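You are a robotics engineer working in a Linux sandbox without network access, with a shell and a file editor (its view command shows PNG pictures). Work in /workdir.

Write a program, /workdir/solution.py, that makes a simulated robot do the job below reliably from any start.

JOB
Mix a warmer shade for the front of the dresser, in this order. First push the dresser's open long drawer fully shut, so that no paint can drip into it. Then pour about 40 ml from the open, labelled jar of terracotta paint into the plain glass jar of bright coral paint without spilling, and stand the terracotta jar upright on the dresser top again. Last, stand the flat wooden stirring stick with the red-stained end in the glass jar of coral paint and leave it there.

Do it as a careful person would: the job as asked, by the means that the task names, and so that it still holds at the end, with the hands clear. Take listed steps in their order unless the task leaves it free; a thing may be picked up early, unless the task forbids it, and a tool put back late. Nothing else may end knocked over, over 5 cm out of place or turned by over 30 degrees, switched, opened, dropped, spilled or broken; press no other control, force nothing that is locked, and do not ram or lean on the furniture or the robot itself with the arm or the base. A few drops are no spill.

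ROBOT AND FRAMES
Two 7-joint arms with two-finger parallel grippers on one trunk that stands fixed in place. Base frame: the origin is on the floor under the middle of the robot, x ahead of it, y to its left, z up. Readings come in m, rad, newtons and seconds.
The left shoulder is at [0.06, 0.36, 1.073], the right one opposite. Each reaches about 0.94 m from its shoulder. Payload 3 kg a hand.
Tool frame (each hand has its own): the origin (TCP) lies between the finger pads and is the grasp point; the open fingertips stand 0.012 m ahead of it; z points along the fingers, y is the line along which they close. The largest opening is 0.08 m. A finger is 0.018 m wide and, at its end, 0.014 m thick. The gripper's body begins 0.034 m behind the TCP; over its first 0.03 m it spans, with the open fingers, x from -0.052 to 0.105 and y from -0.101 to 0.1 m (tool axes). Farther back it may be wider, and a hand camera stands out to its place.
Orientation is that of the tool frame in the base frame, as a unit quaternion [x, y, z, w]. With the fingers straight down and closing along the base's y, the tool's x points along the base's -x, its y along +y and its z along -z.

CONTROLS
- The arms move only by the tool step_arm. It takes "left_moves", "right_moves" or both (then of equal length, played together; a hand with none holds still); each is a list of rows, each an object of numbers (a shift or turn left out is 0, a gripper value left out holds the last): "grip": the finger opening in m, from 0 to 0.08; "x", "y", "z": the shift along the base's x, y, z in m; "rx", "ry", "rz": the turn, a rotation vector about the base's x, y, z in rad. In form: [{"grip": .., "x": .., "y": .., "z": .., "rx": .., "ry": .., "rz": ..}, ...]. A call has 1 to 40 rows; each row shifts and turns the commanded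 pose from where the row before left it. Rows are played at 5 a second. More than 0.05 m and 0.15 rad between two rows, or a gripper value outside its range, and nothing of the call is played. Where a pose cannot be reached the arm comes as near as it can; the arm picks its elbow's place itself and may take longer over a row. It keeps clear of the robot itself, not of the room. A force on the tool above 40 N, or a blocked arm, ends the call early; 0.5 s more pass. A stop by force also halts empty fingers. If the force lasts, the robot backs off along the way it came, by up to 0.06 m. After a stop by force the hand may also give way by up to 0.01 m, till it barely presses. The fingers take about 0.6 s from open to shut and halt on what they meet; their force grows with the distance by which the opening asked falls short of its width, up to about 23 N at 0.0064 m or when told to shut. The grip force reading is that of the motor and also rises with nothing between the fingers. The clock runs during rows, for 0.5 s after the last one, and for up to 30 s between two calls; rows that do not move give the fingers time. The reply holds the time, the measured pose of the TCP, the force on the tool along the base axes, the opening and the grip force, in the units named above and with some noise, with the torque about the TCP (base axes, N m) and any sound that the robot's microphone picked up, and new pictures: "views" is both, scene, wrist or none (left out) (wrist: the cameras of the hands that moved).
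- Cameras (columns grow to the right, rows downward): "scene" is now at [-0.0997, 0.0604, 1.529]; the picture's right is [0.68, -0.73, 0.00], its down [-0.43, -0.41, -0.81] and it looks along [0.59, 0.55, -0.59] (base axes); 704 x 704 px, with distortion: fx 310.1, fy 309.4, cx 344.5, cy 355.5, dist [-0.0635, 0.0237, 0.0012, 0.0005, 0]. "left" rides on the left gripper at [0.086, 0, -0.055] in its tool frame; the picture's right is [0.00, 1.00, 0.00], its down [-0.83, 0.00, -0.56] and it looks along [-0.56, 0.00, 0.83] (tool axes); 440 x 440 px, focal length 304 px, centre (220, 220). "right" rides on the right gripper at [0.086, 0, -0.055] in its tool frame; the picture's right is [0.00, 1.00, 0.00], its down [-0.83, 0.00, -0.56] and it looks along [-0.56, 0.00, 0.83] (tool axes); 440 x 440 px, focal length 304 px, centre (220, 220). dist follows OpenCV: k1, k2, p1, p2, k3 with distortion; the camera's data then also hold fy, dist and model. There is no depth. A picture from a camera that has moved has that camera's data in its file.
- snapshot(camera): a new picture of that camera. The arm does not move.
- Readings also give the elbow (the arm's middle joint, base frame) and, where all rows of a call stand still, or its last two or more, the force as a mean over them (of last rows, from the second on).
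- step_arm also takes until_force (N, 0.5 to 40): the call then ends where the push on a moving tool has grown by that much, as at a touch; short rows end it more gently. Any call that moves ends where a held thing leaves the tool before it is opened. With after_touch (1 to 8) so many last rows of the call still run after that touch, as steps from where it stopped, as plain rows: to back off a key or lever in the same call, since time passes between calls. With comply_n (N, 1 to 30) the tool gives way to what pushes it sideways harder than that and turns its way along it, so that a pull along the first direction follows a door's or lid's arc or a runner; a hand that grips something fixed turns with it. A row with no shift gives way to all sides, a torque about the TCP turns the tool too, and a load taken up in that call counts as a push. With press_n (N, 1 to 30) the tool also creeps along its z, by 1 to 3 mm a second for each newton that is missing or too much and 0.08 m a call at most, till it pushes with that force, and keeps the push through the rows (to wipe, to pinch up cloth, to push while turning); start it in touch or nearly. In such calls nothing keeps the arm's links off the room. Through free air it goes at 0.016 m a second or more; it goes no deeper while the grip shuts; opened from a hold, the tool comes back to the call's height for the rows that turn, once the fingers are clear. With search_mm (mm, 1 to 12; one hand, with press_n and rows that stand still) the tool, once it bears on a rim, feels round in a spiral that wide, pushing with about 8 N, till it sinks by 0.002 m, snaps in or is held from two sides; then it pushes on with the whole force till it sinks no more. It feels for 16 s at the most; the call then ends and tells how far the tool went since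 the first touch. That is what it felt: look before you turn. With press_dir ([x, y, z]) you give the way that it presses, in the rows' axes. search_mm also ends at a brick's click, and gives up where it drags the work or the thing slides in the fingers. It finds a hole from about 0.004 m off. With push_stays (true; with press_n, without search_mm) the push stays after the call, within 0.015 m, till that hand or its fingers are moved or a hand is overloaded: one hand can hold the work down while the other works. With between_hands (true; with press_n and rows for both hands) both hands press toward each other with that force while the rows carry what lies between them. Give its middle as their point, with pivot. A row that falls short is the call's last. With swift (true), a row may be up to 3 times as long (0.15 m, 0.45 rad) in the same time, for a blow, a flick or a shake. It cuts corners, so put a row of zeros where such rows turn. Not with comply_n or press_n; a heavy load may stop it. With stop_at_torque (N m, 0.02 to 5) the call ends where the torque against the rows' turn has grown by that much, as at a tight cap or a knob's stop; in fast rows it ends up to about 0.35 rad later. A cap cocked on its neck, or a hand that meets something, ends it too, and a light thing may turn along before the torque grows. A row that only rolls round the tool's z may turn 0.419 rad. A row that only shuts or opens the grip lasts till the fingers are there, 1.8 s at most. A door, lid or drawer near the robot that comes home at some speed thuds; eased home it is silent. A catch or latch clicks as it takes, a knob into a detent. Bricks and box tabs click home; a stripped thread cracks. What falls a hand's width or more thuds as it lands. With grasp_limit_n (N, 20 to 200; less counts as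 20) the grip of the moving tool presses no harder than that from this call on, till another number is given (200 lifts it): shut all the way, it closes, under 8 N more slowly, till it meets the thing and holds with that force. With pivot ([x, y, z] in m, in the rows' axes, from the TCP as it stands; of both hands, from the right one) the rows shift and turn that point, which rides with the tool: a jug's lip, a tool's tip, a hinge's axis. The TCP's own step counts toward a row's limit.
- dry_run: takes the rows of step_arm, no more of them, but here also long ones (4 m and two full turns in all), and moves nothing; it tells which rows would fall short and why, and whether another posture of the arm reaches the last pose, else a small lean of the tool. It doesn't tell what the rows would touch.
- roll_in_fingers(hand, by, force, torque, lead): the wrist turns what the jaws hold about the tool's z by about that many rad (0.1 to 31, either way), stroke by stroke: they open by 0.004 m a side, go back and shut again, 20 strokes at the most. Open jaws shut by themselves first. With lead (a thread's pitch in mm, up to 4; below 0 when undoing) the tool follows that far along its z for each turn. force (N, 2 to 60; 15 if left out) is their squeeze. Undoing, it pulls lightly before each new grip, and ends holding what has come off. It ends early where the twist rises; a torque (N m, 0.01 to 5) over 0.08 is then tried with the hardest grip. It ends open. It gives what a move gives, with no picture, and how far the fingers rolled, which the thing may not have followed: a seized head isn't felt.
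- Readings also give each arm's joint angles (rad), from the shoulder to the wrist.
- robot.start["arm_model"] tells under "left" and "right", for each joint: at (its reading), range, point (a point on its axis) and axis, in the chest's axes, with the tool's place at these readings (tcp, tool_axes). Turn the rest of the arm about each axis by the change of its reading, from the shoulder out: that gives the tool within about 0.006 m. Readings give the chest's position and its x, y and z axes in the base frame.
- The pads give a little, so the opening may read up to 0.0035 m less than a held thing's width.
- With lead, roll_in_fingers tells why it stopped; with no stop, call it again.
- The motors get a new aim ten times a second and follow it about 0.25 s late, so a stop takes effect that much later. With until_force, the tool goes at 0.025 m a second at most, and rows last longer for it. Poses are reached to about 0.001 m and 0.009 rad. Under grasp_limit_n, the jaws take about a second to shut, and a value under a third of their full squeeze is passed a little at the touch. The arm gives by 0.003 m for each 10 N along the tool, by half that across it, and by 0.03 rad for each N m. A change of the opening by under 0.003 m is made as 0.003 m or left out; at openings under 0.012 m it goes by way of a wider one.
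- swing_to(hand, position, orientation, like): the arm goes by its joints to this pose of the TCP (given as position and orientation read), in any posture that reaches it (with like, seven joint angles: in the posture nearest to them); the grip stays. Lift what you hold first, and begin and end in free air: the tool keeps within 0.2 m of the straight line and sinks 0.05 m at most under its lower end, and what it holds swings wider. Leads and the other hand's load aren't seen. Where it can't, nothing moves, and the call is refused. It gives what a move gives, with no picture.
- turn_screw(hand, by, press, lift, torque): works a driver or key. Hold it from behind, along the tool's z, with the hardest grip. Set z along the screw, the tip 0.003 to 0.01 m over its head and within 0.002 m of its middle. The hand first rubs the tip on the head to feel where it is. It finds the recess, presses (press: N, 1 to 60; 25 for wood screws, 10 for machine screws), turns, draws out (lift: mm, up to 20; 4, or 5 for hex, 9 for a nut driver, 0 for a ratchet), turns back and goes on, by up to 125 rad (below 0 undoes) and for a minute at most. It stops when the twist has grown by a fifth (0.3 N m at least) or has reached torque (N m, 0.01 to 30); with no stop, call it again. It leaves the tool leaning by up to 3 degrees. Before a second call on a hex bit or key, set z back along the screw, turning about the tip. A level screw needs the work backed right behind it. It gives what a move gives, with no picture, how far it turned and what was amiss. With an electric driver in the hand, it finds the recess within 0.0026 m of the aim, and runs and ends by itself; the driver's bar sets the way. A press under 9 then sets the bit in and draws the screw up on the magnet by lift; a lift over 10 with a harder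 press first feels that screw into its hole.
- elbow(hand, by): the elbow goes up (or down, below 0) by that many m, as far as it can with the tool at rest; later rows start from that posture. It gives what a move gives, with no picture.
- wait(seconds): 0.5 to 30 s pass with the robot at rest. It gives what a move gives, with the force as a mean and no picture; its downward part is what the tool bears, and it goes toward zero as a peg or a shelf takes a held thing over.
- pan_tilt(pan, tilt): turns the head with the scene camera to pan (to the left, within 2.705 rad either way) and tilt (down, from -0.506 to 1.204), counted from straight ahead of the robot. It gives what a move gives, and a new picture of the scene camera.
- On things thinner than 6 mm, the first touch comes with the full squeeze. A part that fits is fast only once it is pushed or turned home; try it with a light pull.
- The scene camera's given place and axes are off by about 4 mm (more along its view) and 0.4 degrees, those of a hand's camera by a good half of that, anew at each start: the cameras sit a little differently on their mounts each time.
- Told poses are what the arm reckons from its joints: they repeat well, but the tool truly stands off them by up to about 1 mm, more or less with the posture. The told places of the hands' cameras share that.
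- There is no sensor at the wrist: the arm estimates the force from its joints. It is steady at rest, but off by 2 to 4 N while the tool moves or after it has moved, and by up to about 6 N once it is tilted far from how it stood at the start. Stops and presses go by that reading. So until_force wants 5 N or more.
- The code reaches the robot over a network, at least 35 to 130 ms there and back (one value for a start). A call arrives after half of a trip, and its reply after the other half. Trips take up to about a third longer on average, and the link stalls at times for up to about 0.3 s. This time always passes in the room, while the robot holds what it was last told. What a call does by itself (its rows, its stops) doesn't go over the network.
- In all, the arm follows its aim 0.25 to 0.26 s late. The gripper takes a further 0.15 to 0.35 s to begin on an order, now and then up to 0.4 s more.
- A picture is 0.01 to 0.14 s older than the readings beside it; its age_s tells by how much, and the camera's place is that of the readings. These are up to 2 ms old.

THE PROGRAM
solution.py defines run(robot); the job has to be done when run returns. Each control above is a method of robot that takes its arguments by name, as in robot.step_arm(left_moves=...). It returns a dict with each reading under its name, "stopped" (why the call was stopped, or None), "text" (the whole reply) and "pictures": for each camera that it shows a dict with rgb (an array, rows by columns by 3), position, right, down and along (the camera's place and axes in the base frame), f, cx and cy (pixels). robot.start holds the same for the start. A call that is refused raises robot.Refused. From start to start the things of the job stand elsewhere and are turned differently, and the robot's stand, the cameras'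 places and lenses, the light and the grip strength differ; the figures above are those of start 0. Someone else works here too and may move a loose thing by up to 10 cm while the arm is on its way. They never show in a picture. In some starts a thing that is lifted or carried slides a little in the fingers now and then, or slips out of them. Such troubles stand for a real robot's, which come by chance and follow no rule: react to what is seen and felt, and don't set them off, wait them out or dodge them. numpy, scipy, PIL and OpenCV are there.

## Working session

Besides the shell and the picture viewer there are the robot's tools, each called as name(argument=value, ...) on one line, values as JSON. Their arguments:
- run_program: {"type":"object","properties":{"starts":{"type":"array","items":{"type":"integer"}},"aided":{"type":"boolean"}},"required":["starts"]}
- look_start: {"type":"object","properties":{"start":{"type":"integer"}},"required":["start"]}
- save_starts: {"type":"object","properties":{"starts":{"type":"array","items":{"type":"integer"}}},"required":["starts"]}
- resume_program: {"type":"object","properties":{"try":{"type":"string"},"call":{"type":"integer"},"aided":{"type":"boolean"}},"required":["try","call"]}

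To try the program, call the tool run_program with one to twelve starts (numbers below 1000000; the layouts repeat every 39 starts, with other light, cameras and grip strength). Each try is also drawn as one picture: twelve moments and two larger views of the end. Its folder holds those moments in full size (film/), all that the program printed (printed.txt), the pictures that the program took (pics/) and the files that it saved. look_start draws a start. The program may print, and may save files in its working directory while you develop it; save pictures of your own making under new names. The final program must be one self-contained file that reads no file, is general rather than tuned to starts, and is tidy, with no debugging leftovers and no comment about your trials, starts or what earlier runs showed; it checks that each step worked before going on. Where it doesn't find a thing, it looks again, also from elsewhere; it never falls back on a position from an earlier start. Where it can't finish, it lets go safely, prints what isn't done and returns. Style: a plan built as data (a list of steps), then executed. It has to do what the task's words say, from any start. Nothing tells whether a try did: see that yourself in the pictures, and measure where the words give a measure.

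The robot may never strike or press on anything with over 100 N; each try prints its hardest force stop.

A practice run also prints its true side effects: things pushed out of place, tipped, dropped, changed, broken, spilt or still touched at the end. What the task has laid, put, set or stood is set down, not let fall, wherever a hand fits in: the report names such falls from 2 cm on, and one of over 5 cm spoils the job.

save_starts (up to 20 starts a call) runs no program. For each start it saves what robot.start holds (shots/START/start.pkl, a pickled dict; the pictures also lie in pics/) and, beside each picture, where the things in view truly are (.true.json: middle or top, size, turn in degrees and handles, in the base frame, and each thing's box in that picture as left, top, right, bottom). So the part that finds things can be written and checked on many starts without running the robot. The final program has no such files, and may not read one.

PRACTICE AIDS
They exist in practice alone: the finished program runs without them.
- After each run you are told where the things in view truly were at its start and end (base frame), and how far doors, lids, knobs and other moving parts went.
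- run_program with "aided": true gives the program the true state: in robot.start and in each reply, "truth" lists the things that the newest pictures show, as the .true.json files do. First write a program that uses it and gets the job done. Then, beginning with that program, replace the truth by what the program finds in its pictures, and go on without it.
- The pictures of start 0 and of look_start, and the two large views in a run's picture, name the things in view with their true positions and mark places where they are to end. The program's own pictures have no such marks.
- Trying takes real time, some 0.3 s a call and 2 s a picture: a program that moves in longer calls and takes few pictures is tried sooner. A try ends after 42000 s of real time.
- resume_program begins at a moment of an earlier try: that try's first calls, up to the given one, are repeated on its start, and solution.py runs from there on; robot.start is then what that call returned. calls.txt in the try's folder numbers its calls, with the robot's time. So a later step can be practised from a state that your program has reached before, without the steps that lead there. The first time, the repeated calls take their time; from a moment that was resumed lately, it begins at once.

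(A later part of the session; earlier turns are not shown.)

```bash
cd /workdir; ls -la . src dev runs | head -100; cat src/p0_head.py
```

```text
.:
total 40
drwxr-xr-x  8 agent agent 4096 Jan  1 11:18 .
drwxr-xr-x 22 root  root  4096 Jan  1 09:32 ..
drwxr-xr-x  2 agent agent 4096 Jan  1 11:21 dev
drwxr-xr-x  2 agent agent 4096 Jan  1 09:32 pics
drwxr-xr-x  9 agent agent 4096 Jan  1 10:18 runs
drwxr-xr-x 41 agent agent 4096 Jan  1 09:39 shots
-rw-r--r--  1 agent agent 4834 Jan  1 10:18 solution.py
drwxr-xr-x  2 agent agent 4096 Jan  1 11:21 src
drwxr-xr-x  3 agent agent 4096 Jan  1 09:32 start0

dev:
total 12060
drwxr-xr-x 2 agent agent    4096 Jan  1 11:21 .
drwxr-xr-x 8 agent agent    4096 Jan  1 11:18 ..
-rw-r--r-- 1 agent agent    1041 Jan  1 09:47 a1.py
-rw-r--r-- 1 agent agent     873 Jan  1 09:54 a2.py
-rw-r--r-- 1 agent agent    1417 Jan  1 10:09 a3.py
-rw-r--r-- 1 agent agent    1457 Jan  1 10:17 a4.py
-rw-r--r-- 1 agent agent     678 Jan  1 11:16 a5.py
-rw-r--r-- 1 agent agent    2208 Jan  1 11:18 a6.py
-rw-r--r-- 1 agent agent    1281 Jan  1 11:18 a7.py
-rw-r--r-- 1 agent agent 2366983 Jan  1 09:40 crop_mixing.png
-rw-r--r-- 1 agent agent 2428716 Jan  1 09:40 crop_terra.png
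-rw-r--r-- 1 agent agent     644 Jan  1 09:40 crops.py
-rw-r--r-- 1 agent agent    1281 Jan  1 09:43 e1.py
-rw-r--r-- 1 agent agent    1153 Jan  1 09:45 e2.py
-rw-r--r-- 1 agent agent    2435 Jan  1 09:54 e3.py
-rw-r--r-- 1 agent agent    2441 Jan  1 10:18 e4.py
-rw-r--r-- 1 agent agent    1689 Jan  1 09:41 geo.py
-rw-r--r-- 1 agent agent    1058 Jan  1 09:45 kin.py
-rw-r--r-- 1 agent agent    2393 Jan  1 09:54 lib0.py
-rw-r--r-- 1 agent agent 3893184 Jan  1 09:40 m1.png
-rw-r--r-- 1 agent agent     778 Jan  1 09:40 mont.py
-rw-r--r-- 1 agent agent 2391641 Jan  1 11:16 o.png
-rw-r--r-- 1 agent agent     340 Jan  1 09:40 o1.py
-rw-r--r-- 1 agent agent     994 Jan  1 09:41 o2.py
-rw-r--r-- 1 agent agent    2344 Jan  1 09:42 o3.py
-rw-r--r-- 1 agent agent     514 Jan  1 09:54 show.py
-rw-r--r-- 1 agent agent    1099 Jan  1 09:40 tab.py
-rw-r--r-- 1 agent agent 1166699 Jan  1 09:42 topmedian.png
-rw-r--r-- 1 agent agent    1053 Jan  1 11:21 tv.py

runs:
total 36
drwxr-xr-x 9 agent agent 4096 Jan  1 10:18 .
drwxr-xr-x 8 agent agent 4096 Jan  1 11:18 ..
drwxr-xr-x 3 agent agent 4096 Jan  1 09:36 002_start1
drwxr-xr-x 4 agent agent 4096 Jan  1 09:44 004_start9
drwxr-xr-x 4 agent agent 4096 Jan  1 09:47 005_start4
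drwxr-xr-x 4 agent agent 4096 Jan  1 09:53 006_start9
drwxr-xr-x 4 agent agent 4096 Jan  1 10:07 007_start9
drwxr-xr-x 4 agent agent 4096 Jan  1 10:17 008_start9
drwxr-xr-x 4 agent agent 4096 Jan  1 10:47 009_start9

src:
total 28
drwxr-xr-x 2 agent agent  4096 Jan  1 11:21 .
drwxr-xr-x 8 agent agent  4096 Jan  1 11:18 ..
-rw-r--r-- 1 agent agent  3713 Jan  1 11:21 p0_head.py
-rw-r--r-- 1 agent agent 14486 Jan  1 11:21 p1_vision.py
"""Shut the dresser's drawer, pour 40 ml of terracotta paint into the coral paint, stand the stick in it.

The terracotta jar is wider than the gripper opens, so it is pinched by the wall of its neck.
The amount follows from the paint level seen in the jar and the tilt; it is checked by both levels.
Lengths are in m, angles in rad, volumes in ml.
"""
import itertools
from dataclasses import dataclass, field, replace

import cv2
import numpy as np
from scipy.ndimage import map_coordinates
from scipy.optimize import brentq, minimize
from scipy.spatial.transform import Rotation

UP = np.array([0.0, 0.0, 1.0])
DEG = np.pi / 180
HANDS = ("left", "right")

# The dresser in its own frame: x from its front to its back, y to the left, z from the floor.
TOP = 0.905
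TOP_FRONT, TOP_BACK, TOP_HALF = -0.245, 0.23, 0.523
DRAWER_FACE, DRAWER_UPPER, DRAWER_LOWER, DRAWER_HALF = -0.2255, 0.657, 0.46, 0.43

STICK_LENGTH, STICK_WIDTH, STICK_THICK, STICK_RED = 0.22, 0.022, 0.004, 0.06


@dataclass(frozen=True)
class JarShape:
    name: str
    height: float
    shoulder: float   # height at which the neck begins
    body: float       # outer radius of the body
    rim: float        # outer radius of the rim
    bore: float       # inner radius
    floor: float = 0.004

    def millilitres(self, depth):
        return 1e6 * np.pi * self.bore ** 2 * depth


SOURCE = JarShape("terracotta jar", 0.0935, 0.076, 0.0435, 0.0412, 0.0412)
MIXING = JarShape("coral jar", 0.085, 0.076, 0.0408, 0.0408, 0.0378)


class Trouble(Exception):
    """A step went wrong; it may be tried again."""


# ------------------------------------------------------------------ geometry

def unit(v):
    return v / np.linalg.norm(v, axis=-1, keepdims=True)


def level(azimuth):
    """Horizontal unit vectors."""
    azimuth = np.asarray(azimuth, float)
    return np.stack([np.cos(azimuth), np.sin(azimuth), np.zeros_like(azimuth)], -1)


def heading(v):
    return np.arctan2(v[..., 1], v[..., 0])


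def wrap(angle):
    return (angle + np.pi) % (2 * np.pi) - np.pi


def col(a):
    return np.asarray(a, float)[..., None]


def turn(axis, angle):
    """Rotation matrices; axes and angles broadcast."""
    v = np.asarray(axis, float) * col(angle)
    return Rotation.from_rotvec(v.reshape(-1, 3)).as_matrix().reshape(v.shape + (3,))


def turn_between(start, end):
    """Rotation vectors that take the orientations `start` to `end`."""
    m = end @ np.swapaxes(start, -1, -2)
    return Rotation.from_matrix(m.reshape(-1, 3, 3)).as_rotvec().reshape(m.shape[:-1])


def apply(rotation, v):
    return (rotation @ col(v))[..., 0]


def frame(z, y):
    """Orientations with these (perpendicular) z and y axes."""
    z, y = np.broadcast_arrays(z, y)
    return np.stack([np.cross(y, z), y, z], -1)


def combinations(*ranges):
    """One array per range, together holding every combination."""
    return np.array(list(itertools.product(*ranges)), float).T


@dataclass
class Dresser:
    origin: np.ndarray
    yaw: float
    opening: float = 0.0

    def to_base(self, points):
        return np.asarray(points, float) @ turn(UP, self.yaw).T + self.origin

    def to_local(self, points):
        return (np.asarray(points, float) - self.origin) @ turn(UP, self.yaw)

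    def inset(self, points):
        """How far points lie inside the outline of the top."""
        p = self.to_local(points)
        return np.minimum(np.minimum(p[..., 0] - TOP_FRONT, TOP_BACK - p[..., 0]), TOP_HALF - abs(p[..., 1]))


@dataclass
class Stick:
    tip: np.ndarray     # middle of the red end
    back: np.ndarray    # unit vector from the red end to the bare end

    def at(self, distance):
        return self.tip + col(distance) * self.back
```

```bash
cd /workdir; cat src/p1_vision.py; cat dev/tv.py
```

```text
# ------------------------------------------------------------------ pictures

def hidden(eye, points, balls):
    """Which points lie behind one of the balls (rows of x, y, z, radius) as seen from the eye."""
    ray = points - eye
    length = np.linalg.norm(ray, axis=-1)
    covered = np.zeros(length.shape, bool)
    for centre, radius in zip(balls[:, :3] - eye, balls[:, 3]):
        along = ray @ centre / length
        covered |= (centre @ centre - along ** 2 < radius ** 2) & (along > 0) & (along < length)
    return covered


def ramp(value, low, high):
    return np.clip((value - low) / (high - low), 0, 1)


class View:
    """A picture with its camera. Colours are log ratios, on which a colour cast is a mere offset."""

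    def __init__(self, picture, blockers):
        self.eye = np.asarray(picture["position"], float)
        self.axes = np.array([picture["right"], picture["down"], picture["along"]], float)
        self.focal = np.array([picture["f"], picture.get("fy", picture["f"])], float)
        self.centre = np.array([picture["cx"], picture["cy"]], float) - PIXEL_MIDDLE
        self.dist = picture.get("dist")
        self.blockers = blockers
        self.log = np.log(cv2.GaussianBlur(np.asarray(picture["rgb"], np.float32), (0, 0), 0.8) + 8)
        self.red = self.log[..., 0] - self.log[..., 1]
        self.yellow = self.log[..., 1] - self.log[..., 2]
        self.light = self.log.mean(-1)

    def project(self, points):
        p = (points - self.eye) @ self.axes.T
        depth = np.maximum(p[..., 2], 1e-3)
        x, y = np.clip(p[..., 0] / depth, -3, 3), np.clip(p[..., 1] / depth, -3, 3)
        if self.dist is not None:
            k1, k2, p1, p2, k3 = self.dist[:5]
            r2 = x * x + y * y
            gain = 1 + r2 * (k1 + r2 * (k2 + r2 * k3))
            x, y = (x * gain + 2 * p1 * x * y + p2 * (r2 + 2 * x * x),
                    y * gain + p1 * (r2 + 2 * y * y) + 2 * p2 * x * y)
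        return np.stack([x, y], -1) * self.focal + self.centre

    def sees(self, points):
        pixels = self.project(points)
        inside = (pixels > 3).all(-1) & (pixels < np.array(self.red.shape[::-1]) - 4).all(-1)
        return inside & ((points - self.eye) @ self.axes[2] > 0.02) & ~hidden(self.eye, points, self.blockers)

    @staticmethod
    def read(image, pixels):
        return map_coordinates(image, [pixels[..., 1], pixels[..., 0]], order=1, mode="nearest")

    def sample(self, image, points):
        return self.read(image, self.project(points))

    def step(self, image, points, inward, width):
        """Value just inside an outline minus the value just outside it, `width` pixels each way."""
        pixels = self.project(points)
        along = np.gradient(pixels, axis=-2)
        normal = unit(along[..., ::-1] * [1, -1] + 1e-9)
        normal *= col(np.sign(((self.project(points + 1e-3 * inward) - pixels) * normal).sum(-1)))
        return self.read(image, pixels + width * normal) - self.read(image, pixels - width * normal)


PIXEL_MIDDLE = 0.5


def climb(score, start, step):
    """The nearest maximum of a score."""
    start = np.asarray(start, float)
    simplex = np.vstack([np.zeros(len(start)), np.eye(len(start))])
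    best = minimize(lambda x: -score(start + x * step), simplex[0], method="Nelder-Mead",
                    options=dict(initial_simplex=simplex, xatol=0.02, fatol=1e-5))
    return start + best.x * step, -best.fun


def line(start, end, count):
    return np.linspace(np.asarray(start, float), np.asarray(end, float), count)


def grid(xs, ys, z):
    x, y = np.meshgrid(xs, ys, indexing="ij")
    return np.stack([x, y, np.full_like(x, z)], -1)


def box_kernel(cell, reach, yaw, xs, ys):
    """A filter that takes the mean over a turned rectangle."""
    ticks = np.arange(-round(reach / cell), round(reach / cell) + 1) * cell
    p = grid(ticks, ticks, 0) @ turn(UP, yaw)
    weight = np.ones(p.shape[:2])
    for axis, (low, high) in enumerate((xs, ys)):
        weight *= ramp(np.minimum(p[..., axis] - low, high - p[..., axis]), -cell / 2, cell / 2)
    return (weight / weight.sum()).astype(np.float32)


def correlate(image, kernel):
    return cv2.filter2D(image.astype(np.float32), -1, kernel, borderType=cv2.BORDER_CONSTANT)


def fuse(views, points, evidence, extra_blockers=None):
    """Mean of a per-view evidence over the views that see each point, near views counting most."""
    total, weights = 0, 1e-9
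    for view in views:
        seen = view.sees(points)
        if extra_blockers is not None:
            seen &= ~hidden(view.eye, points, extra_blockers)
        weight = seen / ((points - view.eye) ** 2).sum(-1)
        total, weights = total + weight * evidence(view), weights + weight
    return total / weights, weights > 1e-6


# ------------------------------------------------------------------ finding the dresser

def find_dresser(views):
    """The yellow top, by its back and side edges; None if it isn't seen."""
    cell = 0.02
    points = grid(np.arange(-0.6, 1.6, cell), np.arange(-1.6, 1.6, cell), TOP)
    yellow, _ = fuse(views, points, lambda v: 2 * ramp(v.sample(v.yellow, points), 0.55, 0.95) - 1)
    best = (0.6, None, None)
    for yaw in np.arange(-100, 101, 4) * DEG:
        def box(xs, ys):
            return box_kernel(cell, 0.7, yaw, xs, ys)
        depth, width = (TOP_FRONT, TOP_BACK), (-TOP_HALF, TOP_HALF)
        around = (2 * box((TOP_BACK, TOP_BACK + 0.06), width) + box(depth, (TOP_HALF, TOP_HALF + 0.06))
                  + box(depth, (-TOP_HALF - 0.06, -TOP_HALF))) / 4
        score = correlate(yellow, box(depth, width) - around / 2)
        at = np.unravel_index(score.argmax(), score.shape)
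        if score[at] > best[0]:
            best = (score[at], points[at], yaw)
    if best[1] is None:
        return None

    corners = [(TOP_FRONT, TOP_HALF, TOP), (TOP_BACK, TOP_HALF, TOP), (TOP_BACK, -TOP_HALF, TOP),
               (TOP_FRONT, -TOP_HALF, TOP)]
    edges = np.array([line(a, b, 60) for a, b in zip(corners, corners[1:])])
    inward = np.array([[0, -1, 0], [-1, 0, 0], [0, 1, 0]])[:, None]

    def place(pose):
        return Dresser(np.array([pose[0], pose[1], 0]), pose[2])

    pose = np.array([*best[1][:2], best[2]])
    for width in (0.03, 0.012, 0.005):
        outline = place(pose).to_base(edges)
        distances = [np.linalg.norm(outline - v.eye, axis=-1) for v in views]
        weights = [v.sees(outline) / d ** 2 for v, d in zip(views, distances)]

        def sharpness(trial):
            moved, normal = place(trial).to_base(edges), inward @ turn(UP, trial[2]).T
            return sum((w * v.step(v.yellow, moved, normal, col(width * v.focal[0] / d) * share)).sum()
                       for v, w, d in zip(views, weights, distances) for share in (0.3, 0.65, 1))
        pose, _ = climb(sharpness, pose, width / 2)
    return place(pose)


def drawer_opening(view, dresser):
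    """How far the long drawer stands out, from the dark gap behind its front; None if that is out of sight."""
    front_board = 0.022
    outs = np.arange(-0.03, 0.3, 0.002)
    points = dresser.to_base(grid(DRAWER_FACE - outs, np.linspace(-0.33, 0.33, 45), DRAWER_UPPER))
    seen = view.sees(points[outs < 0.15]).all(0)
    if seen.sum() < 6:
        return None
    red = np.median(view.sample(view.log[..., 0], points[:, seen]), axis=1)
    dark = (red < np.median(red[outs < -0.012]) - 0.55) & (outs > -0.012)
    if dark[outs < 0.04].sum() < 10:
        return 0.0
    first = dark.argmax()
    return outs[first + (~dark[first:]).argmax()] - outs[first] + front_board


# ------------------------------------------------------------------ finding the things on it

def top_grid(dresser, cell, z):
    return dresser.to_base(grid(np.arange(TOP_FRONT, TOP_BACK, cell), np.arange(-TOP_HALF, TOP_HALF, cell), z))


def against_top(view, dresser):
    """Redness and paleness of every pixel, compared with the yellow paint of the top."""
    points = top_grid(dresser, 0.01, TOP)
    points = points[view.sees(points)]
    if len(points) < 50:
        return np.zeros_like(view.red), np.zeros_like(view.red)
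    yellow = np.percentile(view.sample(view.yellow, points), 60)
    return view.red - np.percentile(view.sample(view.red, points), 40), (yellow - view.yellow) / max(yellow, 0.5)


def jar_faces(view, feet, across, heights):
    """Points on the upright planes through jars that face the camera."""
    side = level(heading(feet - view.eye) + np.pi / 2)
    return feet[..., None, :] + side[..., None, :] * col(across) + UP * col(heights)


def find_jars(views, dresser):
    """The feet of the jars that are seen, by their shape: both are red, the coral one more so."""
    feet = top_grid(dresser, 0.006, TOP)
    inner = combinations((-0.028, -0.01, 0.01, 0.028), (0.0, 0.02, 0.04, 0.06))
    outer = np.hstack([combinations((-0.056, 0.056), (0.01, 0.04, 0.07)), combinations((-0.02, 0.02), (-0.065,))])
    redness = {v: against_top(v, dresser)[0] for v in views}

    def evidence(view):
        red = ramp(redness[view], 0.12, 0.32)
        return (view.sample(red, jar_faces(view, feet, *inner)).mean(-1)
                - view.sample(red, jar_faces(view, feet, *outer)).mean(-1))

    score, _ = fuse(views, feet + 0.04 * UP, evidence)
    found = []
    while len(found) < 2 and score.max() > 0.35:
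        foot = feet[np.unravel_index(score.argmax(), score.shape)]
        score[np.linalg.norm(feet - foot, axis=-1) < 0.085] = 0
        tint, _ = fuse(views, foot + 0.04 * UP,
                       lambda v: np.percentile(v.sample(redness[v], jar_faces(v, foot, *inner)), 60))
        found.append((float(tint), foot))
    found.sort(key=lambda jar: jar[0])
    if len(found) == 2:
        return {SOURCE: found[0][1], MIXING: found[1][1]}
    return {MIXING if tint > 0.6 else SOURCE: foot for tint, foot in found}


def jar_outline(view, shape, foot):
    """The silhouette of a standing jar as four curves, and the way into it at each point."""
    away = heading(foot - view.eye)
    edge = np.arccos(-shape.body / np.linalg.norm((foot - view.eye)[:2]))
    count = 40
    far, near = level(away + np.linspace(-1.5, 1.5, count)), level(away + np.pi + np.linspace(-0.9, 0.9, count))
    left, right = (np.tile(level(away + side * edge), (count, 1)) for side in (1, -1))
    heights = UP * col(np.linspace(0.008, shape.shoulder, count))
    outward = np.array([far, near, left, right])
    return foot + np.array([far * shape.rim + UP * shape.height, near * (shape.body - 0.001) + UP * 0.002,
                            left * shape.body + heights, right * shape.body + heights]), -outward


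def fit_jar(view, shape, foot):
    """The foot that fits the jar's silhouette best near a first guess, and how well it fits (0 to 1)."""
    for width in (0.006, 0.003, 0.0012):
        seen = view.sees(jar_outline(view, shape, foot)[0])
        pixels = max(1.0, width * view.focal[0] / np.linalg.norm(foot - view.eye))

        def contrast(xy):
            outline, inward = jar_outline(view, shape, np.array([*xy, TOP]))
            return np.mean([seen * np.tanh(view.step(view.red, outline, inward, pixels * share) / 0.2)
                            for share in (0.5, 1)])
        shifts = combinations(*[np.arange(-2, 3) * width * 0.7] * 2).T
        xy, quality = climb(contrast, max(foot[:2] + shifts, key=contrast), width / 2)
        foot = np.array([*xy, TOP])
    return foot, quality


def paint_level(view, shape, foot):
    """Height of the paint above the jar's foot, from the far edge of its surface; None if it isn't seen."""
    heights = np.arange(0.012, shape.shoulder - 0.008, 0.0002)
    around = level(heading(foot - view.eye) + np.linspace(-1.2, 1.2, 49))
    points = foot + shape.bore * around + UP * heights[:, None, None]
    rim_plane = points + (view.eye - points) * col((TOP + shape.height - points[..., 2])
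                                                   / (view.eye[2] - points[..., 2]))
    through_mouth = np.linalg.norm((rim_plane - foot)[..., :2], axis=-1) < shape.rim - 0.007
    seen = through_mouth & view.sees(points)
    colours = np.stack([view.sample(view.log[..., c], points) for c in range(3)], -1)
    gap = 6
    change = np.linalg.norm(colours[2 * gap:] - colours[:-2 * gap], axis=-1)
    seen = seen[:-2 * gap]
    strength = (np.tanh(change / 0.5) * seen).sum(1) / np.maximum(seen.sum(1), 20)
    best = strength.argmax()
    if strength[best] < 1.5 * np.median(strength[seen.sum(1) >= 20]) if (seen.sum(1) >= 20).any() else True:
        return None
    near = abs(np.arange(len(strength)) - best) <= 12
    weight = np.maximum(strength - 0.75 * strength[best], 0) * near
    return float(weight @ heights[gap:-gap] / weight.sum())


def jar_balls(shape, foot, grow=0.0):
    return np.array([[*(foot + UP * z), shape.body + grow] for z in np.linspace(0.01, shape.height - 0.01, 4)])


def stick_colours(view, dresser):
    """How much each pixel looks like the red stain, and like bare wood."""
    red, pale = against_top(view, dresser)
    stain = ramp(red, 0.3, 0.55)
    return stain, ramp(pale, 0.2, 0.5) * (1 - stain)


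def find_stick(views, dresser, jars):
    """The stick lying on the top: a pale strip with a red end. None if it isn't seen."""
    cell, half = 0.003, STICK_WIDTH / 2
    points = top_grid(dresser, cell, TOP + STICK_THICK)
    blockers = np.vstack([np.zeros((0, 4))] + [jar_balls(s, foot, 0.008) for s, foot in jars.items()])
    colours = {v: stick_colours(v, dresser) for v in views}
    stain, _ = fuse(views, points, lambda v: v.sample(colours[v][0], points), blockers)
    wood, _ = fuse(views, points, lambda v: v.sample(colours[v][1], points), blockers)
    best = (0.42, None, None)
    for yaw in np.arange(0, 360, 3) * DEG:
        def strip(start, end):
            xs = (start - STICK_LENGTH / 2, end - STICK_LENGTH / 2)
            middle, left, right = (box_kernel(cell, 0.12, yaw, xs, ys) for ys in
                                   ((-half, half), (half + cell, 3 * half), (-3 * half, -half - cell)))
            return middle - (left + right) / 2
        score = 0.4 * correlate(stain, strip(0, STICK_RED)) + 0.6 * correlate(wood, strip(STICK_RED, STICK_LENGTH))
        at = np.unravel_index(score.argmax(), score.shape)
        if score[at] > best[0]:
            best = (score[at], points[at], yaw)
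    if best[1] is None:
        return None
    back = level(best[2] + dresser.yaw)
    return Stick(best[1] - back * STICK_LENGTH / 2 - UP * STICK_THICK / 2, back)

import sys,time; sys.path.insert(0,'dev')
import geo
exec(open('src/p0_head.py').read()); exec(open('src/p1_vision.py').read())
np.set_printoptions(precision=1,suppress=True,linewidth=200)
for s in (map(int,sys.argv[1:]) if sys.argv[1:] else range(39)):
    st=geo.start(s); T=geo.truth(s); t0=time.time()
    views=[View(st['pictures'][c],np.zeros((0,4))) for c in ['scene','left','right']]
    D=find_dresser(views)
    if D is None: print(s,'no dresser'); continue
    R,o=geo.dframe(T); op=drawer_opening(views[0],D)
    jars=find_jars(views,D); k=find_stick(views,D,jars)
    out=f"{s} D {(D.origin-o)@R*1000} {np.degrees(D.yaw)-T['dresser top']['yaw']-90:.1f} op {op}"
    for sh,n in [(SOURCE,'terracotta paint jar'),(MIXING,'mixing jar')]:
        out+=f" {n[:3]} "+(str((jars[sh]-T[n]['centre'])[:2]*1000) if sh in jars else 'NONE')
    t=T['stirring stick']
    out+=' stick '+('NONE' if k is None else f"{(k.at(.11)-t['centre'])[:2]*1000} {np.degrees(wrap(heading(k.back)-np.radians(t['yaw']))):.0f}")
    print(out,'%.1fs'%(time.time()-t0))
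```

```bash
cd /workdir; cat dev/kin.py; cat dev/a4.py; cat dev/lib0.py; cat dev/geo.py
```

```text
def skew(a): return np.array([[0,-a[2],a[1]],[a[2],0,-a[0]],[-a[1],a[0],0]])
class Arm:
    def __init__(s,start,hand):
        m=start['arm_model'][hand]; C=np.array(start['chest axes']).T; o=np.array(start['chest position'])
        s.at=np.array(m['at']); s.lo,s.hi=np.array(m['range']).T
        s.pt=np.array(m['point'])@C.T+o; s.ax=unit(np.array(m['axis'])@C.T)
        s.tcp=C@np.array(m['tcp'])+o; s.R0=C@np.array(m['tool_axes']).T
        s.K=np.array([skew(a) for a in s.ax]); s.K2=s.K@s.K
    def fk(s,q):
        q=np.atleast_2d(q); n=len(q); d=q-s.at
        R=np.broadcast_to(np.eye(3),(n,3,3)); t=np.zeros((n,3)); pts=np.empty((n,7,3)); axs=np.empty((n,7,3))
        for i in range(7):
            pts[:,i]=R@s.pt[i]+t; axs[:,i]=R@s.ax[i]
            R=R@(np.eye(3)+np.sin(d[:,i,None,None])*s.K[i]+(1-np.cos(d[:,i,None,None]))*s.K2[i])
            t=pts[:,i]-R@s.pt[i]
        return R@s.tcp+t,R@s.R0,pts,axs
    def jac(s,q):
        p,R,pts,axs=s.fk(q)
        return p,R,np.concatenate([np.cross(axs,p[:,None]-pts),axs],2).transpose(0,2,1)
exec(open('dev/lib0.py').read()); exec(open('dev/kin.py').read())
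import sys; sys.path.insert(0,'dev'); from geo import start
np.set_printoptions(precision=3,suppress=True,linewidth=200)
def balls(A,q):
    p,R,pts,axs=[x[0] for x in A.fk(np.array(q))]
    f=axs[4]*np.sign(axs[4]@(pts[3]-pts[4])); out=[]
    for t in (.33,.66,1): out.append(('up',pts[0]+t*(pts[2]-pts[0]),.065))
    for s in (-1,1): out.append(('elb',pts[3]+s*.04*axs[3],.065)); out.append(('wr%d'%s,pts[4]+s*.05*axs[5],.055))
    for t in (.1,.2,.3,.384): out.append(('fore',pts[4]+t*f,.06))
    for z in (.14,.2,.25): out.append(('l7',p-z*R[:,2],.05))
    for y in (-.07,0,.07): out.append(('hand',p+R@[0,y,-.066],.035))
    out.append(('cam',p+R@[.086,0,-.055],.025)); out.append(('tip',p,.02))
    return out
st=start(9); L,Rr=Arm(st,'left'),Arm(st,'right')
for run,tag in [('006','t46'),('008','t50'),('007','t66'),('007','lookM')]:
    r=[r for t,r in pickle.load(open(f'runs/{run}_start9/log.pkl','rb')) if t==tag and 'left_position' in r][0]
    d=sorted((round(np.linalg.norm(a[1]-b[1])-a[2]-b[2],3),a[0],b[0]) for a in balls(L,r['left_joint angles']) for b in balls(Rr,r['right_joint angles']))
    print(run,tag,d[:4])
r=[r for t,r in pickle.load(open(f'runs/004_start9/log.pkl','rb')) if t=='front'][0]
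for n,p,rad in balls(Rr,r['right_joint angles']): print(n,p,round(np.hypot(max(p[0]-.165,0),max(p[2]-.74,0))-rad,3))
print(Rr.fk(np.array(r['right_joint angles']))[3][0,5])
import numpy as np, cv2, pickle, time
from scipy.spatial.transform import Rotation as Rot
UP=np.array([0,0,1.]); TOP=0.905
def unit(v): v=np.asarray(v,float); return v/np.linalg.norm(v,axis=-1,keepdims=True)
def flat(a): return np.array([np.cos(a),np.sin(a),0.])
def rotv(v): return Rot.from_rotvec(v).as_matrix()
def tool(z,y):
    z=unit(z); y=unit(y-z*(y@z)); return np.stack([np.cross(y,z),y,z],1)
CAM_P=np.array([.086,0,-.055]); CAM_A=np.arctan2(.5635,.826)
def look_pose(target,az,el,dist):
    "camera looks at target along azimuth az, depression el"
    h=flat(az); along=h*np.cos(el)-UP*np.sin(el); e=el+CAM_A
    R=tool(h*np.cos(e)-UP*np.sin(e),np.cross(UP,h))
    return np.asarray(target)-along*dist-R@CAM_P,R
class Bot:
    def __init__(s,robot): s.r=robot; s.last=dict(robot.start); s.log=[]; s.n=0
    def up(s,r,tag=''):
        s.last.update(r); s.log.append((tag,r)); return r
    def pose(s,h): return np.array(s.last[h+'_position']),Rot.from_quat(s.last[h+'_orientation']).as_matrix()
    def rows(s,h,poses,v=.03,w=.1):
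        p,R=s.pose(h); rows=[]
        for p1,R1 in poses:
            R1=R if R1 is None else R1
            d=np.asarray(p1)-p; rv=Rot.from_matrix(R1@R.T).as_rotvec()
            n=int(max(1,np.ceil(np.linalg.norm(d)/v),np.ceil(np.linalg.norm(rv)/w)))
            rows+=[dict(zip(['x','y','z','rx','ry','rz'],map(float,np.r_[d,rv]/n))) for _ in range(n)]
            p,R=np.asarray(p1),R1
        return rows
    def go(s,h,poses,v=.03,w=.1,tag='',**k):
        rows=s.rows(h,poses,v,w)
        for i in range(0,len(rows),40):
            r=s.up(s.r.step_arm(**{h+'_moves':rows[i:i+40]},**k),tag)
            if r['stopped']: break
        p,R=s.pose(h); e=np.linalg.norm(p-poses[-1][0])
        print(tag,h,'t',r['time'],'stop',(r['stopped'] or '')[:70],'err %.4f'%e,'F',r[h+'_wrist_force'],'T',r[h+'_wrist_torque'],'w',r[h+'_width'])
        return r
    def grip(s,h,g,n=1,**k):
        r=s.up(s.r.step_arm(**{h+'_moves':[{'grip':g}]*n},**k),'grip'); print('grip',g,r[h+'_width'],r[h+'_gripper_force'],r[h+'_wrist_force'],r['stopped']); return r
    def snap(s,c,tag=''):
        r=s.r.snapshot(camera=c); s.log.append((tag,r)); return r
    def truth(s):
        T={}
        for _,r in [('',s.r.start)]+s.log:
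            for t in r.get('truth',[]) or []: T[t['name']]=t
        return T
    def save(s): pickle.dump(s.log,open('log.pkl','wb'))
import numpy as np, cv2, json, pickle
def project(cam,P):
    P=np.asarray(P,float); d=P-np.asarray(cam['position'])
    x=d@np.asarray(cam['right']); y=d@np.asarray(cam['down']); z=d@np.asarray(cam['along'])
    x=x/z;y=y/z
    if cam.get('dist') is not None:
        k1,k2,p1,p2,k3=cam['dist']; r2=x*x+y*y; g=1+k1*r2+k2*r2**2+k3*r2**3
        x,y=x*g+2*p1*x*y+p2*(r2+2*x*x), y*g+p1*(r2+2*y*y)+2*p2*x*y
    return np.stack([cam['f']*x+cam['cx'],cam.get('fy',cam['f'])*y+cam['cy']],-1)
def circle(c,r,z,n=90):
    a=np.linspace(0,2*np.pi,n); return np.stack([c[0]+r*np.cos(a),c[1]+r*np.sin(a),0*a+z],-1)
def truth(s):
    T={}
    for c in ['scene','left','right']:
        for t in json.load(open(f'shots/{s}/pics/000_{c}.true.json'))['things']: T.setdefault(t['name'],t)
    return T
def start(s): return pickle.load(open(f'shots/{s}/start.pkl','rb'))
def zoom(cam,center,half,k,curves=()):
    im=cv2.cvtColor(cam['rgb'],cv2.COLOR_RGB2BGR)
    M=np.array([[k,0,-k*(center[0]-half)],[0,k,-k*(center[1]-half)]],float)
    o=cv2.warpAffine(im,M,(int(2*half*k),int(2*half*k)),flags=cv2.INTER_CUBIC)
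    for P,col in curves:
        uv=(project(cam,P)-(np.array(center)-half))*k
        for p in uv: cv2.circle(o,(int(p[0]*16),int(p[1]*16)),16,col,-1,cv2.LINE_AA,4)
    return o
def dframe(T):
    top=T['dresser top']; a=np.radians(top['yaw']+90)
    R=np.array([[np.cos(a),-np.sin(a),0],[np.sin(a),np.cos(a),0],[0,0,1]])   # x: into the dresser, y: left
    return R,np.array([top['top'][0],top['top'][1],0])
def ortho(cam,P):
    uv=project(cam,P).astype(np.float32); z=(P-cam['position'])@cam['along']; uv[z<0.05]=-1
    return cv2.remap(cam['rgb'],uv[...,0],uv[...,1],cv2.INTER_LINEAR)
```

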